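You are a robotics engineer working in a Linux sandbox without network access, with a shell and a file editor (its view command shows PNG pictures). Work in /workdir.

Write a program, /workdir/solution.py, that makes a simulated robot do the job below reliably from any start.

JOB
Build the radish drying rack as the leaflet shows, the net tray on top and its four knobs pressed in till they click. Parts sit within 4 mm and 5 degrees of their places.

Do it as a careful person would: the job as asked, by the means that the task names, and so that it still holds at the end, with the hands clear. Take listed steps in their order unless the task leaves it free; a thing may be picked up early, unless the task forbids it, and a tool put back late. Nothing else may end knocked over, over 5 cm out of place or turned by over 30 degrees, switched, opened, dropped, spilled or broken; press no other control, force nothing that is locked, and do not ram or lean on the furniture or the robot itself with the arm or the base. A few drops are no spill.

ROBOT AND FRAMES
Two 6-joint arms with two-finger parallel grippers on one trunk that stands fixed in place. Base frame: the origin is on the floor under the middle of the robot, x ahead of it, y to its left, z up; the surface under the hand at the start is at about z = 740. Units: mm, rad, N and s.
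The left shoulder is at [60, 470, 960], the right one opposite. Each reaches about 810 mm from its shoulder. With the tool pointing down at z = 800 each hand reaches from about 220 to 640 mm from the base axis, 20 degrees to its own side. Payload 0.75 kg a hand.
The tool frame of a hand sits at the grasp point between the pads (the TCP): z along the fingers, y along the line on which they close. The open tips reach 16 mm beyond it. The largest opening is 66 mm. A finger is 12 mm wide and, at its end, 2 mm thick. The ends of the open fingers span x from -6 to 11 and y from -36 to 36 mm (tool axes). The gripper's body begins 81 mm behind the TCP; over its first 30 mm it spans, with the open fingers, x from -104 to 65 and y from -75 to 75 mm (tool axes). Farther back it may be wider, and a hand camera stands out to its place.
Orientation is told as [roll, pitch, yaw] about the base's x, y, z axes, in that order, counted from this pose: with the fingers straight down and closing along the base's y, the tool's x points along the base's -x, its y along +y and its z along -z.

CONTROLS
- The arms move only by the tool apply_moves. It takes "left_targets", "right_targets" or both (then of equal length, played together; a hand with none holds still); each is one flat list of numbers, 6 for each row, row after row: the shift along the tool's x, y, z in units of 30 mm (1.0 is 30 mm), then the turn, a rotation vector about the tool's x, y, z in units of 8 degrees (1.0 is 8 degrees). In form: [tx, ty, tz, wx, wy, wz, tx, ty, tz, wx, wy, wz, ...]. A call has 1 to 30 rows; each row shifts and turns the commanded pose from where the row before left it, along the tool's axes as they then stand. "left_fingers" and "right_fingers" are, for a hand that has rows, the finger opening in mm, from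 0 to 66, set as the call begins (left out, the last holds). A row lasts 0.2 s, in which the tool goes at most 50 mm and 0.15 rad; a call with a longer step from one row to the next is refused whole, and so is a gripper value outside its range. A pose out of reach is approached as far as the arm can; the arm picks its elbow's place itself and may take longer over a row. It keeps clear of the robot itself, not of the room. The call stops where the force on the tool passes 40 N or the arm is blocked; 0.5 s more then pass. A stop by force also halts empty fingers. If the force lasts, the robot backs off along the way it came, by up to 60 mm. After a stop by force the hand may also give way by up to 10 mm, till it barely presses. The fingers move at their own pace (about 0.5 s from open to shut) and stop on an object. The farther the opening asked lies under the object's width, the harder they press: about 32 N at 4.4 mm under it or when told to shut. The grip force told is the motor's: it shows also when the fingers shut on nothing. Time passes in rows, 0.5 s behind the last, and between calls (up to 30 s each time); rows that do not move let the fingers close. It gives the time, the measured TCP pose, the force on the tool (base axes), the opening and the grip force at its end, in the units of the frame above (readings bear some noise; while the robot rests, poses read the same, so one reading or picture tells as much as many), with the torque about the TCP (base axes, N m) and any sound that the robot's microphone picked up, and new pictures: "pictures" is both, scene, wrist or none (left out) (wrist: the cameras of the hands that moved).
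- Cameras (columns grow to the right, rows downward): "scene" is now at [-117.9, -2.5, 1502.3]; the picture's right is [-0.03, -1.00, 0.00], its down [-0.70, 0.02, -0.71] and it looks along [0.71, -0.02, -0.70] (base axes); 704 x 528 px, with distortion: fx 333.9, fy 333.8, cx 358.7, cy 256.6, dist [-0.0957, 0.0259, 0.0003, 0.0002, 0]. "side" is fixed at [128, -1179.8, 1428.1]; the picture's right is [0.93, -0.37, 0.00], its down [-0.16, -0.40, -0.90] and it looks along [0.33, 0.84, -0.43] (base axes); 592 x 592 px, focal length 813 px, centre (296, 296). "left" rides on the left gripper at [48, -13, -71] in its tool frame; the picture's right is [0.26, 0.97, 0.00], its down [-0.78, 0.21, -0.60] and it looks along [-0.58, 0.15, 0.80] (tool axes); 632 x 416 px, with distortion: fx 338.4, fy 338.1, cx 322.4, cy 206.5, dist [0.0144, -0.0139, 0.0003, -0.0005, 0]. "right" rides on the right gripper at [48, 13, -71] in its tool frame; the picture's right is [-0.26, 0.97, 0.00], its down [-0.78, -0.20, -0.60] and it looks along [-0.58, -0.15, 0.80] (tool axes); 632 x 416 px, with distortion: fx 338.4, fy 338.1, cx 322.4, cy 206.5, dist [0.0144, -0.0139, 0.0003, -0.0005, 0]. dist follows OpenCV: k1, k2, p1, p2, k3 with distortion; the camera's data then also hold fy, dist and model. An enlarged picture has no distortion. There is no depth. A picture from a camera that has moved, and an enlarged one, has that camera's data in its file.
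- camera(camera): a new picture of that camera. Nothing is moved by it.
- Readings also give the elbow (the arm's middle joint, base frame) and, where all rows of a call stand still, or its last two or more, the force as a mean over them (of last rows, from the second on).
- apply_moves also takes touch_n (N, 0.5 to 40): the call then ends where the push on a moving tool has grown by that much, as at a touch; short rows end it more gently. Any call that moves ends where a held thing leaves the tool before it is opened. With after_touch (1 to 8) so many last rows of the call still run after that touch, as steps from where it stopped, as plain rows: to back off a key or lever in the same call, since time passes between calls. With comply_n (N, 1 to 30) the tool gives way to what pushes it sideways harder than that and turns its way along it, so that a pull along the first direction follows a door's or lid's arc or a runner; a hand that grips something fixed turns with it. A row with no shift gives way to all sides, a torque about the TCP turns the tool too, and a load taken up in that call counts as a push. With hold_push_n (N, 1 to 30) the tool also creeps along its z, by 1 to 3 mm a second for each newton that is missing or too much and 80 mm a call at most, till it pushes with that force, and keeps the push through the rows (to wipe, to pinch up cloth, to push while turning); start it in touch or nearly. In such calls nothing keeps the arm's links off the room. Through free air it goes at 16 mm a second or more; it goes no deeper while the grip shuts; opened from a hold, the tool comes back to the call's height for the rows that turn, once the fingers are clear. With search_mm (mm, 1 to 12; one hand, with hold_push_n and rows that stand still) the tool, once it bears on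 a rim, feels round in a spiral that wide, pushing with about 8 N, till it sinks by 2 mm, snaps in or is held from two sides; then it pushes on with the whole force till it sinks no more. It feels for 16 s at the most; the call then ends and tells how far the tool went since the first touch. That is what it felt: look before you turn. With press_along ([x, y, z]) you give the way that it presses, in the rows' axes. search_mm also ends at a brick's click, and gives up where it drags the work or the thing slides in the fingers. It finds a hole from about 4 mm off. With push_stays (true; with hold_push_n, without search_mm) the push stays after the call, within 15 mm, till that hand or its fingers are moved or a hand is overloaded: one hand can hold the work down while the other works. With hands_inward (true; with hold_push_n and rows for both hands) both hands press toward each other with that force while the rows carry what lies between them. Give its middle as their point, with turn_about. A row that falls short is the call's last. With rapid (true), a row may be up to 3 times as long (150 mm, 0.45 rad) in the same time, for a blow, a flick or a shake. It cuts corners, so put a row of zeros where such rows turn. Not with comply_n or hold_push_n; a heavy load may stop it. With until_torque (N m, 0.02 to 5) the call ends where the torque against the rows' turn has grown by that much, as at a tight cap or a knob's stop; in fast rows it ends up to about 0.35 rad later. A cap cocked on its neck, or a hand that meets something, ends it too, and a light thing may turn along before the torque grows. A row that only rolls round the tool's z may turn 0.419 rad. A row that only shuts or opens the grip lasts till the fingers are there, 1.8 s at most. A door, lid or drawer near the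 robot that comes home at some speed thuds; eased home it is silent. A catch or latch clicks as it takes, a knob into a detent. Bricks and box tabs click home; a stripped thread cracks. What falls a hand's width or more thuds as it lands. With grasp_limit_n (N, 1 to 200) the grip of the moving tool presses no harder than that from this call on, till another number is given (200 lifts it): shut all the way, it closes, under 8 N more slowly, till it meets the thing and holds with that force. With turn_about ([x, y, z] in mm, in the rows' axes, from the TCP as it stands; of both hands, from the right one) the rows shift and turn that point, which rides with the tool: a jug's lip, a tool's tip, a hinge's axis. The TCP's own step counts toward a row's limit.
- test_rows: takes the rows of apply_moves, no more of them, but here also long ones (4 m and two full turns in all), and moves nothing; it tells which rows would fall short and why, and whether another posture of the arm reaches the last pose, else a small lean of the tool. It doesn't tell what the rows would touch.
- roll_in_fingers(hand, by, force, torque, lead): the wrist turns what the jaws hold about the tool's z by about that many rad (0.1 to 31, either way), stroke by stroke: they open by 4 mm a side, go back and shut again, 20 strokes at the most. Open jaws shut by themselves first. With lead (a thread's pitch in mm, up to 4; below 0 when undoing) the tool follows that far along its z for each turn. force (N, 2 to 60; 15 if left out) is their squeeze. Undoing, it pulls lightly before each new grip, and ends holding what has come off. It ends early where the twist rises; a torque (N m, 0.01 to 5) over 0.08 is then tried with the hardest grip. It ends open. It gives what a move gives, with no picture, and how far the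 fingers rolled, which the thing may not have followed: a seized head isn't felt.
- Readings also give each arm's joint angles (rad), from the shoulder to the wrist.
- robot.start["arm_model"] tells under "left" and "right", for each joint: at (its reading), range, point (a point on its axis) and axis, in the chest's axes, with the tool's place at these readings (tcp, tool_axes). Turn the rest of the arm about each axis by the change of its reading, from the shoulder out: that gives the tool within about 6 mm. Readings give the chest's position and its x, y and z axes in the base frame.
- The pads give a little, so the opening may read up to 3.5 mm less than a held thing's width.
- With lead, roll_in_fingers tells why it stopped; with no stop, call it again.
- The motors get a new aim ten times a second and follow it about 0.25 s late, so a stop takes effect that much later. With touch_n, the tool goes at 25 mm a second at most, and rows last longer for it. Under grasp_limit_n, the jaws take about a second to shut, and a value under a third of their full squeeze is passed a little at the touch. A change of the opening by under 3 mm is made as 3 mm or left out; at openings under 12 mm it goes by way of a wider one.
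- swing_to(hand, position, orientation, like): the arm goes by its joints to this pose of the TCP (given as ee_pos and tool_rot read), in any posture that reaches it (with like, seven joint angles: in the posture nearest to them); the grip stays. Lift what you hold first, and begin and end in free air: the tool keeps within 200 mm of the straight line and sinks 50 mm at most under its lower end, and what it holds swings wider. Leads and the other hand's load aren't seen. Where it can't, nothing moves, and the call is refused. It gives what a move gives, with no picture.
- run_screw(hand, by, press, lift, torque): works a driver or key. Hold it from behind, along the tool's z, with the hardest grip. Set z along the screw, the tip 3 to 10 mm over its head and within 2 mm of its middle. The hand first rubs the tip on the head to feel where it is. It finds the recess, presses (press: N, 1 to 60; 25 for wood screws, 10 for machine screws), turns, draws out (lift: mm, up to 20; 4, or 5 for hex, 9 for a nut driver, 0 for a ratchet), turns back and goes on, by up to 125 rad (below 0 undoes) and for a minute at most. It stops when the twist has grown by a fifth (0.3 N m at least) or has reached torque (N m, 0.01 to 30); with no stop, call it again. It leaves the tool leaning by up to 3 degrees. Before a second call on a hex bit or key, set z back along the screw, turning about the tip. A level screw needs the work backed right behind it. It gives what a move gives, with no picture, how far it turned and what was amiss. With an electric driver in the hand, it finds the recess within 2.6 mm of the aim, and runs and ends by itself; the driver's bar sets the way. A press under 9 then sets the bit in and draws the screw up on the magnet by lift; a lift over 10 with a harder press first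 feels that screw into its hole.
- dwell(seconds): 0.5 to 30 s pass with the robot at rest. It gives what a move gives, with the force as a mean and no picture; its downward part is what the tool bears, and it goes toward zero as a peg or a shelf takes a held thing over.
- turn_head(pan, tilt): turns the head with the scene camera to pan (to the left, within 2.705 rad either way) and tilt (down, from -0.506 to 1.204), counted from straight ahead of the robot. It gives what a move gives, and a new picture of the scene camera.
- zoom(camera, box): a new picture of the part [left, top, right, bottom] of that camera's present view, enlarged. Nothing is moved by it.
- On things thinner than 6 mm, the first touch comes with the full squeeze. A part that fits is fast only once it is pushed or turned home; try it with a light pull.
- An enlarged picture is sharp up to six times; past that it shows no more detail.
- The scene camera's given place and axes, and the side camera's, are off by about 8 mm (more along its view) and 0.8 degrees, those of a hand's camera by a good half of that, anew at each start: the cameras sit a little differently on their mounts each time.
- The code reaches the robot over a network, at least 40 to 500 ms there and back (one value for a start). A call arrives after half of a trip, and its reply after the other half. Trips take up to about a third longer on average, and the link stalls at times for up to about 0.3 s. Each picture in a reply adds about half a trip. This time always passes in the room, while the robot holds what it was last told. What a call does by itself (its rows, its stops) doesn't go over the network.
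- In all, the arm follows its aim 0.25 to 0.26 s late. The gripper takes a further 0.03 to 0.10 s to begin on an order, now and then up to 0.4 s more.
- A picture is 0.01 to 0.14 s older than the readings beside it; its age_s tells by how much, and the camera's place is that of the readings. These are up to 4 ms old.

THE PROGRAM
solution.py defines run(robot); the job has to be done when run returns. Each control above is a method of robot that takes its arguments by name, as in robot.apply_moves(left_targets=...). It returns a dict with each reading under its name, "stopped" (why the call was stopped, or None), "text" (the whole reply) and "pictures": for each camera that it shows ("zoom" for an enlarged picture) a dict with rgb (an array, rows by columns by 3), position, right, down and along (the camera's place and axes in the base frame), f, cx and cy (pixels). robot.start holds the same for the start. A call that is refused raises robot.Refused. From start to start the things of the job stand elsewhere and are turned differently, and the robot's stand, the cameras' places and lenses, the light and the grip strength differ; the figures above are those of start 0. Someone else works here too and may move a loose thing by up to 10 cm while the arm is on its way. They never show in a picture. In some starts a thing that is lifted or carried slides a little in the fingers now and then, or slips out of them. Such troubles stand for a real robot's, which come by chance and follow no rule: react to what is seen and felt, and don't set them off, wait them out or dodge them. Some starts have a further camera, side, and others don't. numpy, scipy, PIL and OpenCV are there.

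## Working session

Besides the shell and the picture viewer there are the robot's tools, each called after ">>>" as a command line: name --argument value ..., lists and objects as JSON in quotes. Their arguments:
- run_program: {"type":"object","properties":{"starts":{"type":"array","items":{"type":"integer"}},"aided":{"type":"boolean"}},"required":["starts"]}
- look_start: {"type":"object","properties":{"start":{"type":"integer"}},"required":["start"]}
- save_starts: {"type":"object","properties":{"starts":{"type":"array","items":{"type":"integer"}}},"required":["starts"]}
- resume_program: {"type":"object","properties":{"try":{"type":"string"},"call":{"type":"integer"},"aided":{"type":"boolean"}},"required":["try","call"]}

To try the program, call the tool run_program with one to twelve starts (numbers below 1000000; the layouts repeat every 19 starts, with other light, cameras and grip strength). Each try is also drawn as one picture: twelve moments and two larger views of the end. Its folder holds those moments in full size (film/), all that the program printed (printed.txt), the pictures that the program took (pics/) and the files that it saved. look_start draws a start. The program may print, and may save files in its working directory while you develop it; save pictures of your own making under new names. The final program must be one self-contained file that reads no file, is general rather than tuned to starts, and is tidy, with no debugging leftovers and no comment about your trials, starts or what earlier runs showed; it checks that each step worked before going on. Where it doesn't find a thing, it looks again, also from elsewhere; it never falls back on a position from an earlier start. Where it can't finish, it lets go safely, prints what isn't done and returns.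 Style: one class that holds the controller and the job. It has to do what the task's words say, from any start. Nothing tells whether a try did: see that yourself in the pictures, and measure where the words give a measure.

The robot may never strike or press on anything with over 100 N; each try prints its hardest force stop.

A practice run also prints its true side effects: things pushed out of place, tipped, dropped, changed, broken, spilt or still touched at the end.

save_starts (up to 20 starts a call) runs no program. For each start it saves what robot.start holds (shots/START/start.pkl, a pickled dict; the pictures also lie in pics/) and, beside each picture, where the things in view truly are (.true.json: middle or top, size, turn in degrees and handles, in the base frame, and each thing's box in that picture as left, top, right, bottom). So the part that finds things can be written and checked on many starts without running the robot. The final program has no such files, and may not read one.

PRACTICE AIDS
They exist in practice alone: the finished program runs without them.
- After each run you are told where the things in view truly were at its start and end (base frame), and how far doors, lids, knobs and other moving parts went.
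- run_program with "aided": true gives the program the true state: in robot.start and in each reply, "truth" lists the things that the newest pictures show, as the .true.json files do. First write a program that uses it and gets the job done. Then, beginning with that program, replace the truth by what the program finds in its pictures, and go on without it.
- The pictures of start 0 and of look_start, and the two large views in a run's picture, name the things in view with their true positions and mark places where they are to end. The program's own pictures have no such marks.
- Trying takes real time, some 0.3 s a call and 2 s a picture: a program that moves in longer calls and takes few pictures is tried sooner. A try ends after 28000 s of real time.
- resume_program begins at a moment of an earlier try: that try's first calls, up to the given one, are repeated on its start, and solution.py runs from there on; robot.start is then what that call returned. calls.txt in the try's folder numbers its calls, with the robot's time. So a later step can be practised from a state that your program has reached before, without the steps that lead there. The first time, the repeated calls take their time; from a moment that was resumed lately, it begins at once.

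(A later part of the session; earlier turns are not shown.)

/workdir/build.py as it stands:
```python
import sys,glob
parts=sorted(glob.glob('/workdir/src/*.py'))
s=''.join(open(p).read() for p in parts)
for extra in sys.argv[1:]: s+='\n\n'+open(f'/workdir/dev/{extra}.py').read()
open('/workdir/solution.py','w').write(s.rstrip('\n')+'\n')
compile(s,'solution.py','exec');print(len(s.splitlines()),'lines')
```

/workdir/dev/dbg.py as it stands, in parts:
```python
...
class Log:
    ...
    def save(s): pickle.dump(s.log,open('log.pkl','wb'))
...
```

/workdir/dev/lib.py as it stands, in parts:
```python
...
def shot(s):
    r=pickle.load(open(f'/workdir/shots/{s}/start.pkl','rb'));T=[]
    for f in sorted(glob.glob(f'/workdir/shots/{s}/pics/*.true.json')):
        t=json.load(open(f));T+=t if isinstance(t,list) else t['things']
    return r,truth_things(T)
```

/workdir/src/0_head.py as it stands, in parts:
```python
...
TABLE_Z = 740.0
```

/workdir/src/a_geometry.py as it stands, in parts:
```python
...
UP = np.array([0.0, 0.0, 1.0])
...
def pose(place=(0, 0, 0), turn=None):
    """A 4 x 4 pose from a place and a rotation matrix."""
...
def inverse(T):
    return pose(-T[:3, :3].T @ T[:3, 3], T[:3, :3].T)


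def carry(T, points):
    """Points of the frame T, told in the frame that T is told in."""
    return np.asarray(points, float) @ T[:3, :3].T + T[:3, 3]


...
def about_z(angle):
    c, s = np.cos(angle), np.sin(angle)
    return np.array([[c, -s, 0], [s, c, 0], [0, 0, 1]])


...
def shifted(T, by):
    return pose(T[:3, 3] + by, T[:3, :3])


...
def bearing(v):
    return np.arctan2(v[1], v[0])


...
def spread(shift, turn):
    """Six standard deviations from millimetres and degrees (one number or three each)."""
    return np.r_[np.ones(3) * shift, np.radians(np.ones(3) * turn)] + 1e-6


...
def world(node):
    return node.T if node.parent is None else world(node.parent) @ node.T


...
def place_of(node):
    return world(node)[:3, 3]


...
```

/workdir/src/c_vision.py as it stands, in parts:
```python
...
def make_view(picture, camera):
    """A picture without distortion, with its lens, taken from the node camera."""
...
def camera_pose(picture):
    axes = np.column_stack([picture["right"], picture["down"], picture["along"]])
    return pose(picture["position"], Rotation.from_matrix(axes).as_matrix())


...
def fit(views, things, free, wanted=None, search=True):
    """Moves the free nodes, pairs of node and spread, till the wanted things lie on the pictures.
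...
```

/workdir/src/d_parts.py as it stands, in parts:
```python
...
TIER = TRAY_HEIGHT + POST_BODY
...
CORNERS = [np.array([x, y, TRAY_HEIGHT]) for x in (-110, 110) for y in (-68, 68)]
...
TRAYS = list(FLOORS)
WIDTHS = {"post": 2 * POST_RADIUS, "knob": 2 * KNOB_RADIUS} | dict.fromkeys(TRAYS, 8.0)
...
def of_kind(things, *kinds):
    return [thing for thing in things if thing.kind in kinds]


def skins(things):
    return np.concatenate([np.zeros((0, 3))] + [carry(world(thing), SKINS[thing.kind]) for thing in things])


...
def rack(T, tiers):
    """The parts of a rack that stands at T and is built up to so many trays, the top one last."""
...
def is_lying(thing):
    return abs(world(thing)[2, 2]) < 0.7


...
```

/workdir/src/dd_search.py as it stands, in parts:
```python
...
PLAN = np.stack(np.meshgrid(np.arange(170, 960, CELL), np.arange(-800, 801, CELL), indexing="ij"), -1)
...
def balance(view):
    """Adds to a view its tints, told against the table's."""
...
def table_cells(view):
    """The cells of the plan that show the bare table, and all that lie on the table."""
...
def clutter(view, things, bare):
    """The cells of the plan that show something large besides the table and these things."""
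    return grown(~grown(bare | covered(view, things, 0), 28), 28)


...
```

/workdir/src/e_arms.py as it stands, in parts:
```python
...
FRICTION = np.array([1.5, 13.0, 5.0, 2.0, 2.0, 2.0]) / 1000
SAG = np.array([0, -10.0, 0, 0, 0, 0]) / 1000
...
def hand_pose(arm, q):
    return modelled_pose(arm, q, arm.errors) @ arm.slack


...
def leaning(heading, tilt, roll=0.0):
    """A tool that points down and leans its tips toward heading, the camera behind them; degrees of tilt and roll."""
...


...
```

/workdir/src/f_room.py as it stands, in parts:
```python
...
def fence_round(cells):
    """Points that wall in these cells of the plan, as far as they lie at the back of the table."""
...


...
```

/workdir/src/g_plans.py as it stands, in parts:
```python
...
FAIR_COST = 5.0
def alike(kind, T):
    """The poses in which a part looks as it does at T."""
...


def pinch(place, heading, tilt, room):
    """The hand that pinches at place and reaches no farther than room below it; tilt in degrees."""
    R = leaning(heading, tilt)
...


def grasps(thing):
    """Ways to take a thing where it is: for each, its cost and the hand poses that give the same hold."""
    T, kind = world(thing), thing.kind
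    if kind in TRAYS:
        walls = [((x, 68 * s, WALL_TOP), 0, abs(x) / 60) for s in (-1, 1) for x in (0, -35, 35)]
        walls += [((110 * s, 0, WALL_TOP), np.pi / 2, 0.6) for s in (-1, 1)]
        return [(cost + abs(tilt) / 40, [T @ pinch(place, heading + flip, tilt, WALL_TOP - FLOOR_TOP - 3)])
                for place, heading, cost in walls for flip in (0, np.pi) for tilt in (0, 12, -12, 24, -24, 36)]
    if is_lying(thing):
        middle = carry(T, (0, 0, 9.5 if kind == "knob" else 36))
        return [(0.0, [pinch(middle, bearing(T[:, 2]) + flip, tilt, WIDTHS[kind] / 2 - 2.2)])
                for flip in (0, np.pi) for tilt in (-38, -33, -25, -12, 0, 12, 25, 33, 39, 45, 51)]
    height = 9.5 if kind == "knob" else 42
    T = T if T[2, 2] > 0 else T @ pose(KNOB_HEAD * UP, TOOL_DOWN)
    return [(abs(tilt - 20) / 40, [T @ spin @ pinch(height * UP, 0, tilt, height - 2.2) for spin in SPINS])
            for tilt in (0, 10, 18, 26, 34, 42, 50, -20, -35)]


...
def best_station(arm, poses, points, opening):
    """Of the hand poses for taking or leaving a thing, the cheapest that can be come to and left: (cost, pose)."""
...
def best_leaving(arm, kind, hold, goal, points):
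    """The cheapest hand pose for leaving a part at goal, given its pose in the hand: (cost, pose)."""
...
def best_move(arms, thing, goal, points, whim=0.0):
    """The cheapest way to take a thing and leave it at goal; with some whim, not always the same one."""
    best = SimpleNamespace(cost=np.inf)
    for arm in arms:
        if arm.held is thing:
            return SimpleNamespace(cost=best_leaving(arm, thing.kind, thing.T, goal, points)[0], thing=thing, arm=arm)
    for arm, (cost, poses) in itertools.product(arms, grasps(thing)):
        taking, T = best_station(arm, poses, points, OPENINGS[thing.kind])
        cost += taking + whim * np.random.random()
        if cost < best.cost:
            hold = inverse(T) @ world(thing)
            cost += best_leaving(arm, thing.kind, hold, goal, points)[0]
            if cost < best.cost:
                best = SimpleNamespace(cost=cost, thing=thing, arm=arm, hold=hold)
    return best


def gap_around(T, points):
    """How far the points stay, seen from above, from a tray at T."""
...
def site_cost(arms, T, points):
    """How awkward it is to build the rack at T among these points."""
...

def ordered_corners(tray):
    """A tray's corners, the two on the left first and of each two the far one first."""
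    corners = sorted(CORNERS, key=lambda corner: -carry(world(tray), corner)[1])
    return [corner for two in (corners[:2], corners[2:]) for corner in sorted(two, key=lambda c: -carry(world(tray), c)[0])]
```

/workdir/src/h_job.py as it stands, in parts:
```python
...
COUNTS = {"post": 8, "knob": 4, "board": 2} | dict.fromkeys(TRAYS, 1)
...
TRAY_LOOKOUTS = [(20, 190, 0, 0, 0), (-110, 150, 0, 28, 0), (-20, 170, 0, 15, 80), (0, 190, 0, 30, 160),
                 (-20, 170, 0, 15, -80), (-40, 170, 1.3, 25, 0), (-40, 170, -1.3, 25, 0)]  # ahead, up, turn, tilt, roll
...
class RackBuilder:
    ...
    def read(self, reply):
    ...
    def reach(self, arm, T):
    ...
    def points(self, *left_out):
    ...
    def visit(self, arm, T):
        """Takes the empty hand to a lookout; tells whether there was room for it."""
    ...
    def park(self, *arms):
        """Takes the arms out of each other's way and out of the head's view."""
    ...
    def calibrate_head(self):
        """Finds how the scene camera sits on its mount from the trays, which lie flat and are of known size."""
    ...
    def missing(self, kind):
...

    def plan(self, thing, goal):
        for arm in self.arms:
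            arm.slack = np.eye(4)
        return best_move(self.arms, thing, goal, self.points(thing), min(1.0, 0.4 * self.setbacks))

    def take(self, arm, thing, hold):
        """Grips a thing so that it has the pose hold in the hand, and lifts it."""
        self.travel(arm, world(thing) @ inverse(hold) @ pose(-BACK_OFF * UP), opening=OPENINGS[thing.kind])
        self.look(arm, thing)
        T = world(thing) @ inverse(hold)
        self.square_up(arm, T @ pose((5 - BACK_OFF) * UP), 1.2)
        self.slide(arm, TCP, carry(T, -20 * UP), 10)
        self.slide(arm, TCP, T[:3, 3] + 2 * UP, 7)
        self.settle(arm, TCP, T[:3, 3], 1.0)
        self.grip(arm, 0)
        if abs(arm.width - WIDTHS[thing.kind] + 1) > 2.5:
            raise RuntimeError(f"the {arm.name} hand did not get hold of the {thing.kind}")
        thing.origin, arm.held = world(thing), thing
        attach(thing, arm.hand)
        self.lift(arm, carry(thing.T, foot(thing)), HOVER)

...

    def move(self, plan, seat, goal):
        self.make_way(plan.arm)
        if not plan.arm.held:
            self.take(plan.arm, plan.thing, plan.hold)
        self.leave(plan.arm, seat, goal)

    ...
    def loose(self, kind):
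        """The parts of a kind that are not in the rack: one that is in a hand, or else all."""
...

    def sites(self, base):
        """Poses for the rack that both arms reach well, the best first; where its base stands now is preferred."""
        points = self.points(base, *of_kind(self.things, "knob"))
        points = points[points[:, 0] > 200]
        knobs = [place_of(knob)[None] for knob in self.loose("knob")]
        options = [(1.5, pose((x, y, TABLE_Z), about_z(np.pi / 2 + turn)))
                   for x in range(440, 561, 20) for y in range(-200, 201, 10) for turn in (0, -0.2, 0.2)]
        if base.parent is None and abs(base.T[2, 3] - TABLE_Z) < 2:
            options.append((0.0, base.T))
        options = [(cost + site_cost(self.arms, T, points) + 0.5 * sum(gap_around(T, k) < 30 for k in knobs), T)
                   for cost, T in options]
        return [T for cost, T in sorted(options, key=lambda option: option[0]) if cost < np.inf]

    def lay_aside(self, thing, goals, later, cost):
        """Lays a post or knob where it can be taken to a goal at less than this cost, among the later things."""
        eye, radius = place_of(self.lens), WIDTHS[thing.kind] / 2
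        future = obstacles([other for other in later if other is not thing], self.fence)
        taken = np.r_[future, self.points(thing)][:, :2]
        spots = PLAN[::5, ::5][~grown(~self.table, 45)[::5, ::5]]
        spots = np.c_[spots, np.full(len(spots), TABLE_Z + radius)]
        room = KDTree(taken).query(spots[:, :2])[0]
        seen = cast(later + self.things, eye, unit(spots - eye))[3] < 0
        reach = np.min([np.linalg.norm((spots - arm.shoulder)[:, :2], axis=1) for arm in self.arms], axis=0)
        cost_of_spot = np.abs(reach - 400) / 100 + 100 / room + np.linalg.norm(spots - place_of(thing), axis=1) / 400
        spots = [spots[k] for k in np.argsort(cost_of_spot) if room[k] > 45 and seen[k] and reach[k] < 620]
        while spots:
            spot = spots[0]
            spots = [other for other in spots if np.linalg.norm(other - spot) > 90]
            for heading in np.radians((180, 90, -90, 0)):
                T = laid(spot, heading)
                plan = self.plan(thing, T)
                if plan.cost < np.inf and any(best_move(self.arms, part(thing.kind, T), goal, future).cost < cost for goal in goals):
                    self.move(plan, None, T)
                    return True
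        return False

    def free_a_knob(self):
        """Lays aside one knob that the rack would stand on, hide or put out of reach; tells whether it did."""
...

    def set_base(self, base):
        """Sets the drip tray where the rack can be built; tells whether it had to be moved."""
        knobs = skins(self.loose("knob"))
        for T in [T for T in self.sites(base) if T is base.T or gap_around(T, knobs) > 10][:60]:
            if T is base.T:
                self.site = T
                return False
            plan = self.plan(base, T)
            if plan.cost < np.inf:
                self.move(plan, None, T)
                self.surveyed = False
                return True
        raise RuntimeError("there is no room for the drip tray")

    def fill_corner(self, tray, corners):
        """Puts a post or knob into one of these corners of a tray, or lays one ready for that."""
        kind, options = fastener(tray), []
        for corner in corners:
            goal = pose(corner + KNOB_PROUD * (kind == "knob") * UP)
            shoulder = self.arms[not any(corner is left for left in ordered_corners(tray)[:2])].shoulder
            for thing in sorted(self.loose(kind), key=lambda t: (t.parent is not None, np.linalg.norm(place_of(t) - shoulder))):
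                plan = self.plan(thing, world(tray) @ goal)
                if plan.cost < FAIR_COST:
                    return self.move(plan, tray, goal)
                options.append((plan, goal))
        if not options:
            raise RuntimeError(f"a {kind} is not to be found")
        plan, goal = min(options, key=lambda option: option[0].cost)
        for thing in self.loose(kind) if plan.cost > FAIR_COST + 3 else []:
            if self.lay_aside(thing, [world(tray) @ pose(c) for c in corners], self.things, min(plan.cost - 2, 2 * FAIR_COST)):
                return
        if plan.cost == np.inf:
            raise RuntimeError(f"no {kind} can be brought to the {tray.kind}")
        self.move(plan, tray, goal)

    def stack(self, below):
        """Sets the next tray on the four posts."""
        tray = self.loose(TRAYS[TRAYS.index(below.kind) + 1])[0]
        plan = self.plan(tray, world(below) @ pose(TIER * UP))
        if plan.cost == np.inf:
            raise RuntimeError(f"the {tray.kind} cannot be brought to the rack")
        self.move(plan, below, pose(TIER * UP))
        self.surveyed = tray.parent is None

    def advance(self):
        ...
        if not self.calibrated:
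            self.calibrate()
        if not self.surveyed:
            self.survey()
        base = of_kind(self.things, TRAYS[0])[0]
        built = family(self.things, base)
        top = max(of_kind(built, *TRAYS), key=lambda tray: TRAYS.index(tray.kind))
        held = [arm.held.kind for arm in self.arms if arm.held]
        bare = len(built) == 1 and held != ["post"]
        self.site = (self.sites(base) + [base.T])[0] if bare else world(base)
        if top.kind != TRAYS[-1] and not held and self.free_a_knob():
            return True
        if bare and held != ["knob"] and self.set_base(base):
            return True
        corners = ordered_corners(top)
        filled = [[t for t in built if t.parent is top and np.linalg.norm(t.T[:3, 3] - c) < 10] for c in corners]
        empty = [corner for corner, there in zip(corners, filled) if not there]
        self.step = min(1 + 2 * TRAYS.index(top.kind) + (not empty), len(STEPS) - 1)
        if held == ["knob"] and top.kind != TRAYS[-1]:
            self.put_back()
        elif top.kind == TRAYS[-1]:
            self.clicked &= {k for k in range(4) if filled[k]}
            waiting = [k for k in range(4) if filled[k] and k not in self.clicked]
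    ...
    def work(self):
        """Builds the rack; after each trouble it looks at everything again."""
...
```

```bash
cd /workdir && wc -l src/*.py && cat > my/r1.py <<'EOF'
# offline rehearsal of the planning, with perfect arms and no pictures
import sys;sys.path.insert(0,'/workdir/dev')
import lib
from lib import *
FRICTION[:]=0;SAG[:]=0
class Fake:
    Refused=KeyboardInterrupt
    def __init__(s,r): s.start=r
class R(RackBuilder):
    def send(s,arm,aims,opening=None,**k):
        arm.aim=arm.q=aims[-1].copy();arm.hand.T=hand_pose(arm,arm.q);s.rows+=len(aims)
        if opening is not None: arm.width=opening or (WIDTHS[s.cur.kind]-1)
    def slide(s,arm,point,goal,*a):
        s.send(arm,[s.reach(arm,shifted(arm.hand.T,goal-carry(arm.hand.T,point)))])
    def look(s,*a): s.sounds+='snap'
    def calibrate(s):
        s.park(*s.arms);s.calibrated=True
        for arm in s.arms:
            tray=min(of_kind(s.things,*TRAYS),key=lambda t:np.linalg.norm(place_of(t)-arm.shoulder));n=0
            heading = bearing(place_of(tray) - arm.shoulder);near = max(0.0, np.linalg.norm((place_of(tray) - arm.shoulder)[:2]) - 500)
            for ahead,height,turn,tilt,roll in TRAY_LOOKOUTS: n+=s.visit(arm,pose(place_of(tray)+about_z(heading)@(ahead-near,0,height),leaning(heading+turn,tilt,roll)))
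            s.out.append(f'cal{n}');s.park(arm)
    def survey(s):
        s.park(*s.arms);s.unchecked=[k for k in of_kind(s.things,'knob') if k.parent is None];s.surveyed=True
    def move(s,plan,seat,goal):
        s.cur=plan.thing;tag=plan.thing.kind[0]+('' if seat else '@%.0f,%.0f'%tuple(goal[:2,3]))
        s.out.append(f'{tag}:{plan.arm.name[0].upper()}{plan.cost:.1f}')
        try: super().move(plan,seat,goal)
        except RuntimeError as e: s.out.append(f'!!{e}');raise
    def press(s,k):
        try: super().press(k)
        except RuntimeError as e: s.out.append(f'!!{e}');raise
for n in map(int,sys.argv[1:]):
    r,things=shot(n);b=R(Fake(r));b.things=things;b.out=[];b.rows=0;t0=time.time()
    b.head.T=camera_pose(r['pictures']['scene']);v=balance(make_view(r['pictures']['scene'],b.lens))
    fit([v],things,[(b.lens,spread(6,.7))]);bare,table=table_cells(v);foreign=clutter(v,things,bare)
    foreign&=PLAN[...,0]>max(place_of(t)[0] for t in things)+25
    b.table=table&~foreign;b.fence=fence_round(foreign)
    b.work();print(n,f'{time.time()-t0:.0f}s',b.rows,*b.out,flush=True)
EOF
(timeout 570 python my/r1.py 0 1 2 3 4 > my/r1a.txt 2>&1 & timeout 570 python my/r1.py 5 6 7 8 9 > my/r1b.txt 2>&1; wait); cat my/r1a.txt my/r1b.txt
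```

```text
   19 src/0_head.py
  105 src/a_geometry.py
  125 src/b_shapes.py
  240 src/c_vision.py
  107 src/d_parts.py
  186 src/dd_search.py
  146 src/e_arms.py
   80 src/f_room.py
  110 src/g_plans.py
  596 src/h_job.py
 1714 total
/workdir/src/h_job.py:449: RuntimeWarning: divide by zero encountered in divide
  cost_of_spot = np.abs(reach - 400) / 100 + 100 / room + np.linalg.norm(spots - place_of(thing), axis=1) / 400
Not done: net tray, knobs (the net tray cannot be brought to the rack).
0 13s 1213 cal7 cal7 k@350,240:L1.6 k@310,140:L0.9 d@520,100:L1.7 p:L0.9 p:L0.8 p:R1.9 p:R1.0 s:L0.8 p:L1.0 p:L1.0 p:R1.6 p:R1.9
The rack is built and its four knobs have clicked.
1 13s 2072 cal7 cal7 k@350,-180:R0.9 k@410,280:L1.7 d@480,-90:R2.2 p:L1.5 p:L0.9 p:R0.9 p:R0.9 s:L3.2 p:L1.5 p:L1.4 p:R1.2 p:R2.2 n:R1.0 k:L2.3 k:L2.8 k:R3.4 k:R3.4
The rack is built and its four knobs have clicked.
2 13s 2135 cal7 cal7 k@310,120:L1.0 d@460,-50:R1.1 p:L1.1 p:L1.1 p:R0.9 p:R0.9 s:L1.8 p:L1.5 p:L2.3 p:R1.8 p:R1.1 n:R1.2 k:L2.2 k:L2.4 k:R4.1 k:L4.1
The rack is built and its four knobs have clicked.
3 15s 2456 cal7 cal7 k@390,-240:R3.0 k@270,120:L4.0 k@270,-120:R1.8 k@290,-200:R1.1 d@480,50:L1.1 p:L1.2 p:L1.0 p:R1.0 p:R0.9 s:L0.9 p:L1.2 p:L0.9 p:R1.3 p:R1.1 n:R2.6 k:L4.0 k:R3.2 k:R2.1 k:R2.7
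Not done: knobs (no knob can be brought to the net tray).
4 14s 1825 cal7 cal7 k@350,200:L0.8 d@460,30:L1.9 p:L0.9 p:L0.9 p:R1.0 p:R0.9 s:L1.0 p:L0.8 p:L1.8 p:R1.1 p:R1.5 n:R1.8 k:L2.4 k:R4.0 k:R2.2
/workdir/src/h_job.py:449: RuntimeWarning: divide by zero encountered in divide
  cost_of_spot = np.abs(reach - 400) / 100 + 100 / room + np.linalg.norm(spots - place_of(thing), axis=1) / 400
The rack is built and its four knobs have clicked.
5 16s 2171 cal6 cal7 k@350,-260:R0.9 k@310,160:L1.1 k@310,60:L1.1 d@460,30:R3.5 k@310,140:L0.8 p:L1.0 p:L0.9 p:R1.0 p:R0.9 s:L0.9 p:L0.8 p:L0.9 p:R1.0 p:R0.9 n:R1.7 k:L2.8 k:L3.5 k:R2.2 k:R2.9
The rack is built and its four knobs have clicked.
6 14s 2114 cal7 cal7 k@410,-660:R0.9 d@480,-30:L3.9 k@350,-140:R2.3 p:L1.0 p:L0.9 p:R1.0 p:R0.8 s:L1.7 p:L1.1 p:L1.1 p:R1.1 p:R1.7 n:R1.3 k:L2.9 k:R2.5 k:R2.3 k:R2.0
Not done: knobs (no knob can be brought to the net tray).
7 15s 1800 cal7 cal6 k@430,-620:R1.3 d@460,20:L1.5 p:L1.0 p:L0.9 p:R1.0 p:R0.9 s:L1.0 p:L0.8 p:L0.8 p:R1.1 p:R1.0 n:R1.8 k:L3.2 k:R2.3 k:R2.2
The rack is built and its four knobs have clicked.
8 13s 1818 cal7 cal7 d@460,80:L1.5 p:L0.9 p:L1.0 p:R1.3 p:R0.9 s:L1.2 p:L0.8 p:L0.8 p:R1.2 p:R1.4 n:R2.7 k:L2.3 k:L2.4 k:R2.3 k:R2.1
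The rack is built and its four knobs have clicked.
9 15s 2075 cal7 cal7 k@310,100:L1.6 d@480,60:L1.6 p:L1.0 p:L0.9 p:R1.1 p:R0.9 s:L1.0 p:L0.9 p:L0.8 p:R1.1 p:R1.0 n:R2.4 k:L2.0 k:L2.6 k:R3.6 k:L2.6
```

```bash
cd /workdir && cat >> my/r1.py <<'EOF'
    top=of_kind(b.things,'net tray')[0]
    for k in b.loose('knob') if top.parent else []:
        print('  left over',place_of(k),np.degrees(bearing(k.T[:,2])))
        pts=b.points(k)
        for arm in b.arms:
            print('   take',arm.name,np.array([best_station(arm,p,pts,44)[0] for c,p in grasps(k)]).round(1))
            for c in ordered_corners(top):
                if not any(np.linalg.norm(t.T[:3,3]-c)<10 for t in b.things if t.parent is top):
                    print('   leave',carry(world(top),c),np.array([best_leaving(arm,'knob',inverse(p[0])@world(k),world(top)@pose(c),pts)[0] for _,p in grasps(k)]).round(1))
EOF
python my/r1.py 4 7 2>&1 | grep -v -i warn
```

```text
  cost_of_spot = np.abs(reach - 400) / 100 + 100 / room + np.linalg.norm(spots - place_of(thing), axis=1) / 400
Not done: knobs (no knob can be brought to the net tray).
4 14s 1825 cal7 cal7 k@350,200:L0.8 d@460,30:L1.9 p:L0.9 p:L0.9 p:R1.0 p:R0.9 s:L1.0 p:L0.8 p:L1.8 p:R1.1 p:R1.5 n:R1.8 k:L2.4 k:R4.0 k:R2.2
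  left over [653.96 144.03 752.  ] 25.999999999999986
   take left [inf inf inf inf inf inf inf inf inf inf inf inf inf inf inf inf inf inf inf inf inf inf]
   leave [392. -80. 952.] [1.6 1.9 2.2 2.6 3.5 inf inf inf inf inf inf inf inf inf 3.7 inf 2.  1.7 1.6 1.6 1.6 1.6]
   take right [inf inf inf inf inf inf inf inf inf inf inf inf inf inf inf inf inf inf inf inf inf inf]
   leave [392. -80. 952.] [1.7 1.8 2.  2.4 2.8 3.1 inf inf inf inf inf inf inf inf 2.6 2.2 1.8 1.5 1.5 1.5 1.5 1.5]
Not done: knobs (no knob can be brought to the net tray).
7 15s 1800 cal7 cal6 k@430,-620:R1.3 d@460,20:L1.5 p:L1.0 p:L0.9 p:R1.0 p:R0.9 s:L1.0 p:L0.8 p:L0.8 p:R1.1 p:R1.0 n:R1.8 k:L3.2 k:R2.3 k:R2.2
  left over [ 672.86 -109.76  752.  ] 22.999999999999993
   take left [inf inf inf inf inf inf inf inf inf inf inf inf inf inf inf inf inf inf inf inf inf inf]
   leave [392. -90. 952.] [1.6 1.9 2.2 2.6 3.7 inf inf inf inf inf inf inf inf inf inf inf 2.1 1.7 1.7 1.6 1.6 1.7]
   take right [inf inf inf inf inf inf inf inf inf inf inf inf inf inf inf inf inf inf inf inf inf inf]
   leave [392. -90. 952.] [1.7 1.8 2.  2.4 2.8 3.1 inf inf inf inf inf inf inf inf 2.4 2.2 1.8 1.5 1.5 1.5 1.5 1.5]
```

```bash
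cd /workdir && python - <<'EOF'
p='src/g_plans.py';s=open(p).read()
old=s[s.index('    if is_lying(thing):\n        middle'):s.index('    height = 9.5 if')]
s=s.replace(old,'''    if is_lying(thing):
        ways = [(0, 9.5 if kind == "knob" else 36, tilt) for tilt in (-38, -33, -25, -12, 0, 12, 25, 33, 39, 45, 51)]
        if kind == "knob":
            ways += [(skew, middle, tilt) for skew, middle in ((-25, 9.5), (25, 9.5), (90, 3.7)) for tilt in (10, 39, 51)]
        return [(FAIR_COST * (skew != 0),
                 [pinch(carry(T, middle * UP), bearing(T[:, 2]) + np.radians(skew) + flip, tilt, WIDTHS[kind] / 2 - 2.2)])
                for skew, middle, tilt in ways for flip in (0, np.pi)]
''')
s=s.replace("for tilt in (0, 12, -12, 24, -24, 36)]","for tilt in (0, 12, -12, 24, -24, 36, -33)]")
s=s.replace('''    for arm, (cost, poses) in itertools.product(arms, grasps(thing)):
        taking''','''    for (cost, poses), arm in itertools.product(grasps(thing), arms):
        if cost >= best.cost:
            continue
        taking''')
s=s.replace('''def ordered_corners(''','''def building_cost(arms, T, trays, points):
    """The cost of the hardest of the moves that stack these trays on a rack at T and bring its knobs."""
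    built, costs = rack(T, len(TRAYS)), []
    for tray in trays:
        level = built.index(of_kind(built, tray.kind)[0])
        costs.append(best_move(arms, tray, world(built[level]), np.r_[points, skins(built[:level])]).cost)
    hold = inverse(pinch(9.5 * UP, 0, 65, 9))
    for corner in CORNERS:
        goal = world(built[-1]) @ pose(corner)
        costs.append(min(best_leaving(arm, "knob", hold, goal, np.r_[points, skins(built)])[0] for arm in arms))
    return max(costs)


def same_stand(A, B):
    """Whether trays at these poses stand alike."""
    return np.abs(np.sort(carry(A, CORNERS), 0) - np.sort(carry(B, CORNERS), 0)).max() < 15


def ordered_corners(''')
open(p,'w').write(s)
p='src/h_job.py';s=open(p).read()
old=s[s.index('    def sites('):s.index('    def lay_aside')]
s=s.replace(old,'''    def choose_site(self, base, knob_cost):
        """A pose for the rack that both arms reach well, if possible where its base stands now."""
        knobs, trays = self.loose("knob"), of_kind(self.things, *TRAYS[1:])
        around = np.r_[self.fence, skins(of_kind(self.things, "board") + trays)]
        options = [(1.5, pose((x, y, TABLE_Z), about_z(np.pi / 2 + turn)))
                   for x in range(440, 561, 20) for y in range(-200, 201, 10) for turn in (0, -0.2, 0.2)]
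        if base.parent is None and abs(base.T[2, 3] - TABLE_Z) < 2:
            options.append((0.0, base.T))
        options = [(cost + site_cost(self.arms, T, around) + sum(knob_cost for k in knobs if gap_around(T, skins([k])) < 12), T)
                   for cost, T in options]
        best, tried = (np.inf, None), []
        for cost, T in sorted(options, key=lambda option: option[0]):
            if cost >= best[0] or len(tried) > 30:
                break
            if T is base.T or not any(same_stand(T, other) for other in tried):
                tried.append(T)
                cost += max(0, building_cost(self.arms, T, trays, self.points(base, *knobs, *trays)) - 3)
                cost += 0 if T is base.T or cost >= best[0] else max(0, self.plan(base, T, knobs * (knob_cost < 1)).cost - 3)
                best = min(best, (cost, T), key=lambda option: option[0])
        if best[1] is None:
            raise RuntimeError("there is no room for the rack")
        return best[1]

''')
old=s[s.index('    def set_base('):s.index('    def fill_corner')]
s=s.replace(old,'''    def set_base(self, base):
        """Sets the drip tray where the rack can be built."""
        self.site = self.choose_site(base, np.inf)
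        if self.site is not base.T:
            self.move(self.plan(base, self.site), None, self.site)
            self.surveyed = False

''')
s=s.replace('''    def plan(self, thing, goal):''','''    def plan(self, thing, goal, ignored=()):''').replace("self.points(thing), min(1.0","self.points(thing, *ignored), min(1.0")
s=s.replace('''    def move(self, plan, seat, goal):
''','''    def move(self, plan, seat, goal):
        if plan.cost == np.inf:
            raise RuntimeError("a part cannot be brought to its place")
''')
s=s.replace('''        if plan.cost == np.inf:
            raise RuntimeError(f"no {kind} can be brought to the {tray.kind}")
''','')
s=s.replace('''        plan = self.plan(tray, world(below) @ pose(TIER * UP))
        if plan.cost == np.inf:
            raise RuntimeError(f"the {tray.kind} cannot be brought to the rack")
        self.move(plan, below, pose(TIER * UP))
''','''        self.move(self.plan(tray, world(below) @ pose(TIER * UP)), below, pose(TIER * UP))
''')
old=s[s.index('        bare = len(built) == 1'):s.index('        corners = ordered_corners(top)')]
s=s.replace(old,'''        settled = len(built) > 1 or "post" in held or (self.site is not None and same_stand(self.site, world(base)))
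        self.site = world(base) if settled else self.choose_site(base, 0.3)
        if top.kind != TRAYS[-1] and not held and self.free_a_knob():
            return True
        if not settled and "knob" not in held:
            self.set_base(base)
            return True
''')
s=s.replace("100 / room +","100 / (room + 1) +")
s=s.replace('''        if abs(arm.width - WIDTHS[thing.kind] + 1) > 2.5:''','''        if not -3.5 < arm.width - WIDTHS[thing.kind] < 1.5 + 9 * abs(hold[1, 2]):''')
open(p,'w').write(s)
EOF
(timeout 570 python my/r1.py 0 1 2 3 4 5 6 7 8 9 > my/r1a.txt 2>&1 & timeout 570 python my/r1.py 10 11 12 13 14 15 16 17 18 > my/r1b.txt 2>&1; wait); cat my/r1a.txt my/r1b.txt | grep -v "is built"
```

```text
0 16s 2053 cal7 cal7 k@350,240:L1.6 k@310,140:L0.9 d@500,80:L1.6 p:L0.8 p:L0.9 p:R1.7 p:R1.0 s:L0.8 p:L0.9 p:L1.0 p:R1.6 p:R2.1 n:R2.7 k:L2.8 k:L2.1 k:R2.4 k:L2.6
1 17s 2078 cal7 cal7 k@350,-180:R0.9 k@410,280:L1.7 d@520,-80:R2.2 p:L1.5 p:L0.9 p:R1.0 p:R0.9 s:L3.3 p:L1.5 p:L1.4 p:R1.1 p:R1.8 n:R1.4 k:L2.3 k:L2.6 k:R2.3 k:R3.4
2 15s 2135 cal7 cal7 k@310,120:L1.0 d@460,-50:R1.1 p:L1.1 p:L1.1 p:R0.9 p:R0.9 s:L1.8 p:L1.5 p:L2.3 p:R1.8 p:R1.1 n:R1.2 k:L2.2 k:L2.4 k:R4.1 k:L4.1
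3 18s 2456 cal7 cal7 k@390,-240:R3.0 k@270,120:L4.0 k@270,-120:R1.8 k@290,-200:R1.1 d@480,50:L1.1 p:L1.2 p:L1.0 p:R1.0 p:R0.9 s:L0.9 p:L1.2 p:L0.9 p:R1.3 p:R1.1 n:R2.6 k:L4.0 k:R3.2 k:R2.1 k:R2.7
4 16s 1950 cal7 cal7 k@390,660:L10.2 k@350,200:L0.8 d@460,30:L1.9 p:L0.9 p:L0.9 p:R1.0 p:R0.9 s:L1.0 p:L0.8 p:L1.8 p:R1.1 p:R1.5 n:R1.8 k:L2.2 k:L2.4 k:R2.2 k:R3.8
5 31s 2262 cal6 cal7 k@350,-260:R0.9 k@310,160:L1.1 k@310,60:L1.1 d@460,40:R3.4 k@430,-620:R0.9 k@310,80:L0.9 p:L1.0 p:L0.9 p:R1.0 p:R0.9 s:L0.8 p:L0.9 p:L0.8 p:R0.9 p:R0.9 n:R1.9 k:L3.0 k:L3.3 k:R2.1 k:R2.2
6 18s 2169 cal7 cal7 k@410,-660:R0.9 k@350,-160:R0.9 d@460,-30:L2.8 p:L1.0 p:L0.9 p:R0.9 p:R0.8 s:L1.6 p:L1.0 p:L1.1 p:R1.0 p:R1.8 n:R1.3 k:L2.9 k:R3.1 k:R2.3 k:R2.0
Traceback (most recent call last):
  File "/workdir/my/r1.py", line 39, in <module>
    b.work();print(n,f'{time.time()-t0:.0f}s',b.rows,*b.out,flush=True)
    ~~~~~~^^
  File "/workdir/src/h_job.py", line 581, in work
    if not self.advance():
           ~~~~~~~~~~~~^^
  File "/workdir/src/h_job.py", line 552, in advance
    self.fill_corner(top, empty)
    ~~~~~~~~~~~~~~~~^^^^^^^^^^^^
  File "/workdir/src/h_job.py", line 513, in fill_corner
    self.move(plan, tray, goal)
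    ~~~~~~~~~^^^^^^^^^^^^^^^^^^
  File "/workdir/my/r1.py", line 26, in move
    s.cur=plan.thing;tag=plan.thing.kind[0]+('' if seat else '@%.0f,%.0f'%tuple(goal[:2,3]))
          ^^^^^^^^^^
AttributeError: 'types.SimpleNamespace' object has no attribute 'thing'
10 19s 2055 cal7 cal7 k@310,160:L0.9 k@310,-180:R1.7 d@480,-40:R1.0 p:L1.0 p:L0.9 p:R1.2 p:R0.9 s:L1.8 p:L1.0 p:L1.3 p:R1.0 p:R0.8 n:R1.4 k:L2.1 k:L2.5 k:R2.3 k:R2.2
11 16s 2113 cal7 cal7 k@330,180:L1.4 d@460,-130:R0.9 p:R1.4 p:L1.0 p:R1.0 p:R1.0 s:L3.1 p:L1.9 p:L1.0 p:R0.9 p:R1.0 n:R0.8 k:L2.4 k:L2.2 k:R3.7 k:R3.4
12 15s 2039 cal7 cal7 k@310,120:L1.7 d@480,30:L1.9 p:L1.0 p:L0.8 p:R1.0 p:R0.9 s:L1.0 p:L1.1 p:L0.9 p:R1.0 p:R1.1 n:R2.0 k:L2.2 k:L2.3 k:R2.2 k:L4.7
Not done: drip tray, lower posts, slatted tray, upper posts, net tray, knobs (there is no room for the rack).
13 72s 404 cal7 cal7
14 22s 2267 cal7 cal7 k@350,-200:R1.0 k@410,660:L0.8 d@460,70:L2.4 p:L1.0 p:L1.0 p:R1.2 p:R0.9 s:L0.8 p:L0.8 p:L0.9 p:R1.2 p:R1.2 n:R2.6 k:L2.1 k:L3.6 k:R2.3 k@450,560:L1.5 k:L2.3
15 17s 2008 cal6 cal6 k@310,-160:R1.5 d@480,-90:R1.5 p:L1.4 p:L1.2 p:R1.1 p:R1.0 s:L2.5 p:L1.7 p:L2.6 p:R1.2 p:R0.8 n:R0.9 k:L4.0 k:R2.6 k:R2.3 k:R3.7
16 17s 2077 cal7 cal7 k@290,120:L1.3 k@310,-160:L4.1 d@460,130:L1.1 p:L1.0 p:L1.0 p:L1.5 p:R1.0 s:L0.8 p:L0.9 p:L0.8 p:R1.8 p:R1.0 n:R3.0 k:L4.0 k:L3.4 k:R2.2 k:L2.3
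17 18s 2050 cal7 cal7 k@390,240:L1.0 d@460,-50:R1.6 p:L1.0 p:L0.9 p:R0.9 p:R1.0 s:L2.0 p:L1.3 p:L1.5 p:R1.0 p:R1.5 n:R1.2 k:L2.2 k:L2.6 k:R2.2 k:R5.6
Traceback (most recent call last):
  File "/workdir/my/r1.py", line 39, in <module>
    b.work();print(n,f'{time.time()-t0:.0f}s',b.rows,*b.out,flush=True)
    ~~~~~~^^
  File "/workdir/src/h_job.py", line 581, in work
    if not self.advance():
           ~~~~~~~~~~~~^^
  File "/workdir/src/h_job.py", line 552, in advance
    self.fill_corner(top, empty)
    ~~~~~~~~~~~~~~~~^^^^^^^^^^^^
  File "/workdir/src/h_job.py", line 513, in fill_corner
    self.move(plan, tray, goal)
    ~~~~~~~~~^^^^^^^^^^^^^^^^^^
  File "/workdir/my/r1.py", line 26, in move
    s.cur=plan.thing;tag=plan.thing.kind[0]+('' if seat else '@%.0f,%.0f'%tuple(goal[:2,3]))
          ^^^^^^^^^^
AttributeError: 'types.SimpleNamespace' object has no attribute 'thing'
```

```bash
cd /workdir && sed -i 's/        s.cur=plan.thing;tag/        if plan.cost==np.inf: return super().move(plan,seat,goal)\n        s.cur=plan.thing;tag/' my/r1.py && cat >> my/r1.py <<'EOF'
    im=np.full((800,1600,3),255,np.uint8);im[np.kron(b.table,np.ones((4,4)))[:790,:1600].nonzero()]=230
    for P,c in ((b.fence,(255,0,0)),(skins(b.things),(0,0,0))):
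        for p in P: cv2.circle(im,(int(p[1]+800),int(p[0]-170)),1,c,-1)
    cv2.imwrite(f'/workdir/my/plan_{n}.png',cv2.resize(im[::-1,::-1],None,fx=.5,fy=.5,interpolation=cv2.INTER_AREA))
EOF
(timeout 570 python my/r1.py 7 18 8 9 > my/r1a.txt 2>&1 & timeout 570 python my/r1.py 13 > my/r1b.txt 2>&1; wait); cat my/r1a.txt my/r1b.txt | grep -v "is built"; python -c "
import cv2,numpy as np
a=[cv2.imread(f'/workdir/my/plan_{n}.png') for n in (7,18,13)]+[cv2.resize(cv2.imread('/workdir/shots/13/pics/000_scene.png')[130:430,50:650],(800,400))]
cv2.imwrite('/workdir/my/a.png',np.vstack([np.hstack(a[:2]),np.hstack(a[2:])]))"
```

```text
Not done: knobs (a part cannot be brought to its place).
7 21s 1800 cal7 cal6 k@430,-620:R1.3 d@460,20:L1.5 p:L1.0 p:L0.9 p:R1.0 p:R0.9 s:L1.0 p:L0.8 p:L0.8 p:R1.1 p:R1.0 n:R1.8 k:L3.2 k:R2.3 k:R2.2
  left over [ 672.86 -109.76  752.  ] 22.999999999999993
   take left [inf inf inf inf inf inf inf inf inf inf inf inf inf inf inf inf inf inf inf inf inf inf inf inf inf inf inf inf inf inf inf inf inf inf inf inf inf inf inf inf]
   leave [392. -90. 952.] [1.6 inf 1.9 inf 2.2 inf 2.6 inf 3.7 inf inf 2.1 inf 1.7 inf 1.7 inf 1.6 inf 1.6 inf 1.7 3.7 3.6 inf 3.8 inf 3.3 inf inf inf inf inf inf inf inf inf inf inf inf]
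   take right [inf inf inf inf inf inf inf inf inf inf inf inf inf inf inf inf inf inf inf inf inf inf inf inf inf inf inf inf inf inf inf inf inf inf inf inf inf inf inf inf]
   leave [392. -90. 952.] [1.7 inf 1.8 inf 2.  inf 2.4 2.4 2.8 2.2 3.1 1.8 inf 1.5 inf 1.5 inf 1.5 inf 1.5 inf 1.5 3.7 3.4 inf 3.1 inf 2.6 3.6 3.2 inf 3.5 inf 3.2 inf inf inf inf inf inf]
Not done: knobs (a part cannot be brought to its place).
18 35s 1875 cal7 cal7 k@310,-160:R1.1 k@430,320:L0.9 d@460,-20:R1.5 p:L1.0 p:L0.9 p:R0.9 p:R0.9 s:L1.9 !!there is no free way for the left arm s:L0.6 p:L0.9 p:L1.0 p:R1.0 p:R1.0 n:R1.3 k:L2.2 k:R2.6
  left over [581.01 122.96 752.  ] 153.0
   take left [inf inf inf inf inf inf inf inf inf inf inf inf inf inf inf inf inf inf inf inf inf inf inf inf inf inf inf inf inf inf inf inf inf inf inf inf inf inf inf inf]
   leave [ 528. -130.  952.] [inf inf inf inf inf inf inf inf inf inf inf inf inf inf inf inf inf inf inf inf inf inf inf inf inf inf inf inf inf inf inf inf inf inf inf inf inf inf inf inf]
   leave [ 392. -130.  952.] [1.6 inf 1.8 inf 2.2 inf 2.7 inf inf inf inf 2.2 inf 1.8 inf 1.7 inf 1.7 inf 1.7 inf 2.2 3.8 3.8 inf 4.  inf 3.7 inf inf inf 4.6 inf inf inf inf inf inf inf inf]
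   take right [inf inf inf inf inf inf inf inf inf inf inf inf inf inf inf inf inf inf inf inf inf inf inf inf inf inf inf inf inf inf inf inf inf inf inf inf inf inf inf inf]
   leave [ 528. -130.  952.] [2.  inf 2.  inf 2.2 inf 2.4 2.5 2.7 2.1 3.  1.7 inf 1.6 inf 1.6 inf 1.5 inf 1.5 inf 1.5 3.6 3.5 inf 3.8 inf 2.2 inf inf inf inf inf inf inf inf inf inf inf inf]
   leave [ 392. -130.  952.] [1.7 inf 1.8 inf 2.  inf 2.4 2.4 2.9 2.1 3.3 1.7 inf 1.5 inf 1.5 inf 1.5 inf 1.5 inf 1.5 3.8 3.4 inf 2.9 inf 2.6 3.6 3.2 inf 3.5 inf 3.1 inf inf inf inf inf inf]
  left over [669.53 108.25 752.  ] -71.00000000000003
   take left [inf inf inf inf inf inf inf inf inf inf inf inf inf inf inf inf inf inf inf inf inf inf inf inf inf inf inf inf inf inf inf inf inf inf inf inf inf inf inf inf]
   leave [ 528. -130.  952.] [inf inf inf inf inf inf inf inf inf inf inf inf inf inf inf inf inf inf inf inf inf inf inf inf inf inf inf inf inf inf inf inf inf inf inf inf inf inf inf inf]
   leave [ 392. -130.  952.] [1.6 inf 1.8 inf 2.2 inf 2.7 inf inf inf inf 2.2 inf 1.8 inf 1.7 inf 1.7 inf 1.7 inf 2.2 3.8 3.8 inf 4.  inf 3.7 inf inf inf 4.6 inf inf inf inf inf inf inf inf]
   take right [inf inf inf inf inf inf inf inf inf inf inf inf inf inf inf inf inf inf inf inf inf inf inf inf inf inf inf inf inf inf inf inf inf inf inf inf inf inf inf inf]
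   leave [ 528. -130.  952.] [2.  inf 2.  inf 2.2 inf 2.4 2.5 2.7 2.1 3.  1.7 inf 1.6 inf 1.6 inf 1.5 inf 1.5 inf 1.5 3.6 3.5 inf 3.8 inf 2.2 inf inf inf inf inf inf inf inf inf inf inf inf]
   leave [ 392. -130.  952.] [1.7 inf 1.8 inf 2.  inf 2.4 2.4 2.9 2.1 3.3 1.7 inf 1.5 inf 1.5 inf 1.5 inf 1.5 inf 1.5 3.8 3.4 inf 2.9 inf 2.6 3.6 3.2 inf 3.5 inf 3.1 inf inf inf inf inf inf]
8 13s 1818 cal7 cal7 d@460,80:L1.5 p:L0.9 p:L1.0 p:R1.3 p:R0.9 s:L1.2 p:L0.8 p:L0.8 p:R1.2 p:R1.4 n:R2.7 k:L2.3 k:L2.4 k:R2.3 k:R2.1
9 17s 2076 cal7 cal7 k@310,100:L1.6 d@480,60:L1.6 p:L1.0 p:L0.9 p:R1.1 p:R0.9 s:L1.0 p:L0.9 p:L0.8 p:R1.1 p:R1.0 n:R2.2 k:L2.0 k:L2.6 k:R3.6 k:L2.6
Not done: drip tray, lower posts, slatted tray, upper posts, net tray, knobs (there is no room for the rack).
13 76s 404 cal7 cal7
```

View /workdir/my/a.png

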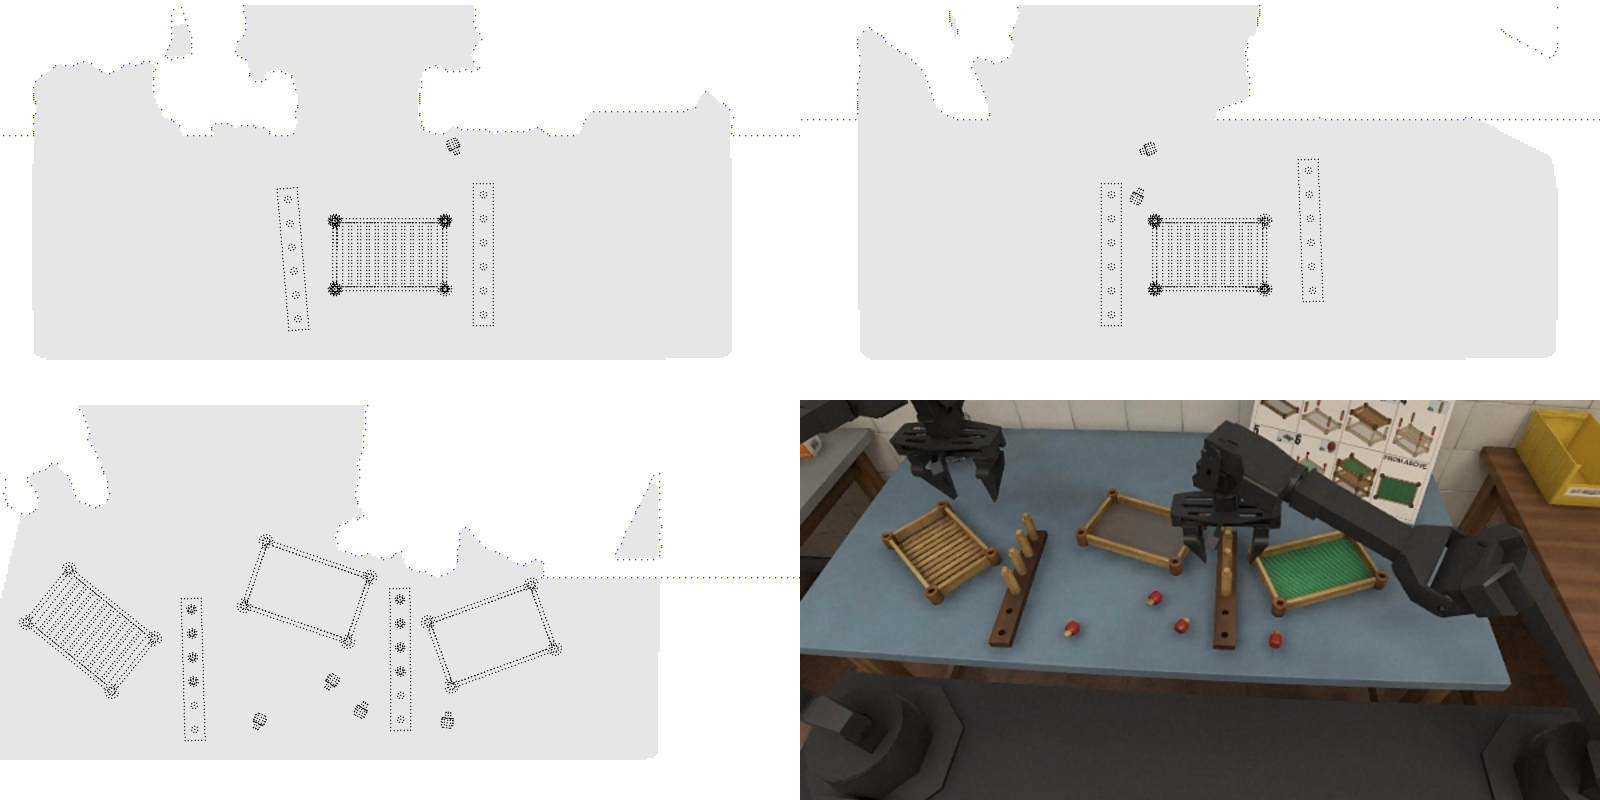

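```bash
cd /workdir && cat > dev/c2.py <<'EOF'
class X(RackBuilder):
    def work(s):
        s.park(*s.arms);s.calibrate_head();s.survey()
        pickle.dump({k:v for k,v in s.__dict__.items() if k!='robot'},open('state.pkl','wb'))
        print({k:s.missing(k) for k in COUNTS if s.missing(k)} or 'all found')
def run(robot):
    rb=Log(robot)
    try: X(rb).work()
    except Exception: say(traceback.format_exc());print(traceback.format_exc())
    finally: rb.save()
EOF
python build.py dbg c2
```

```text
1781 lines
```

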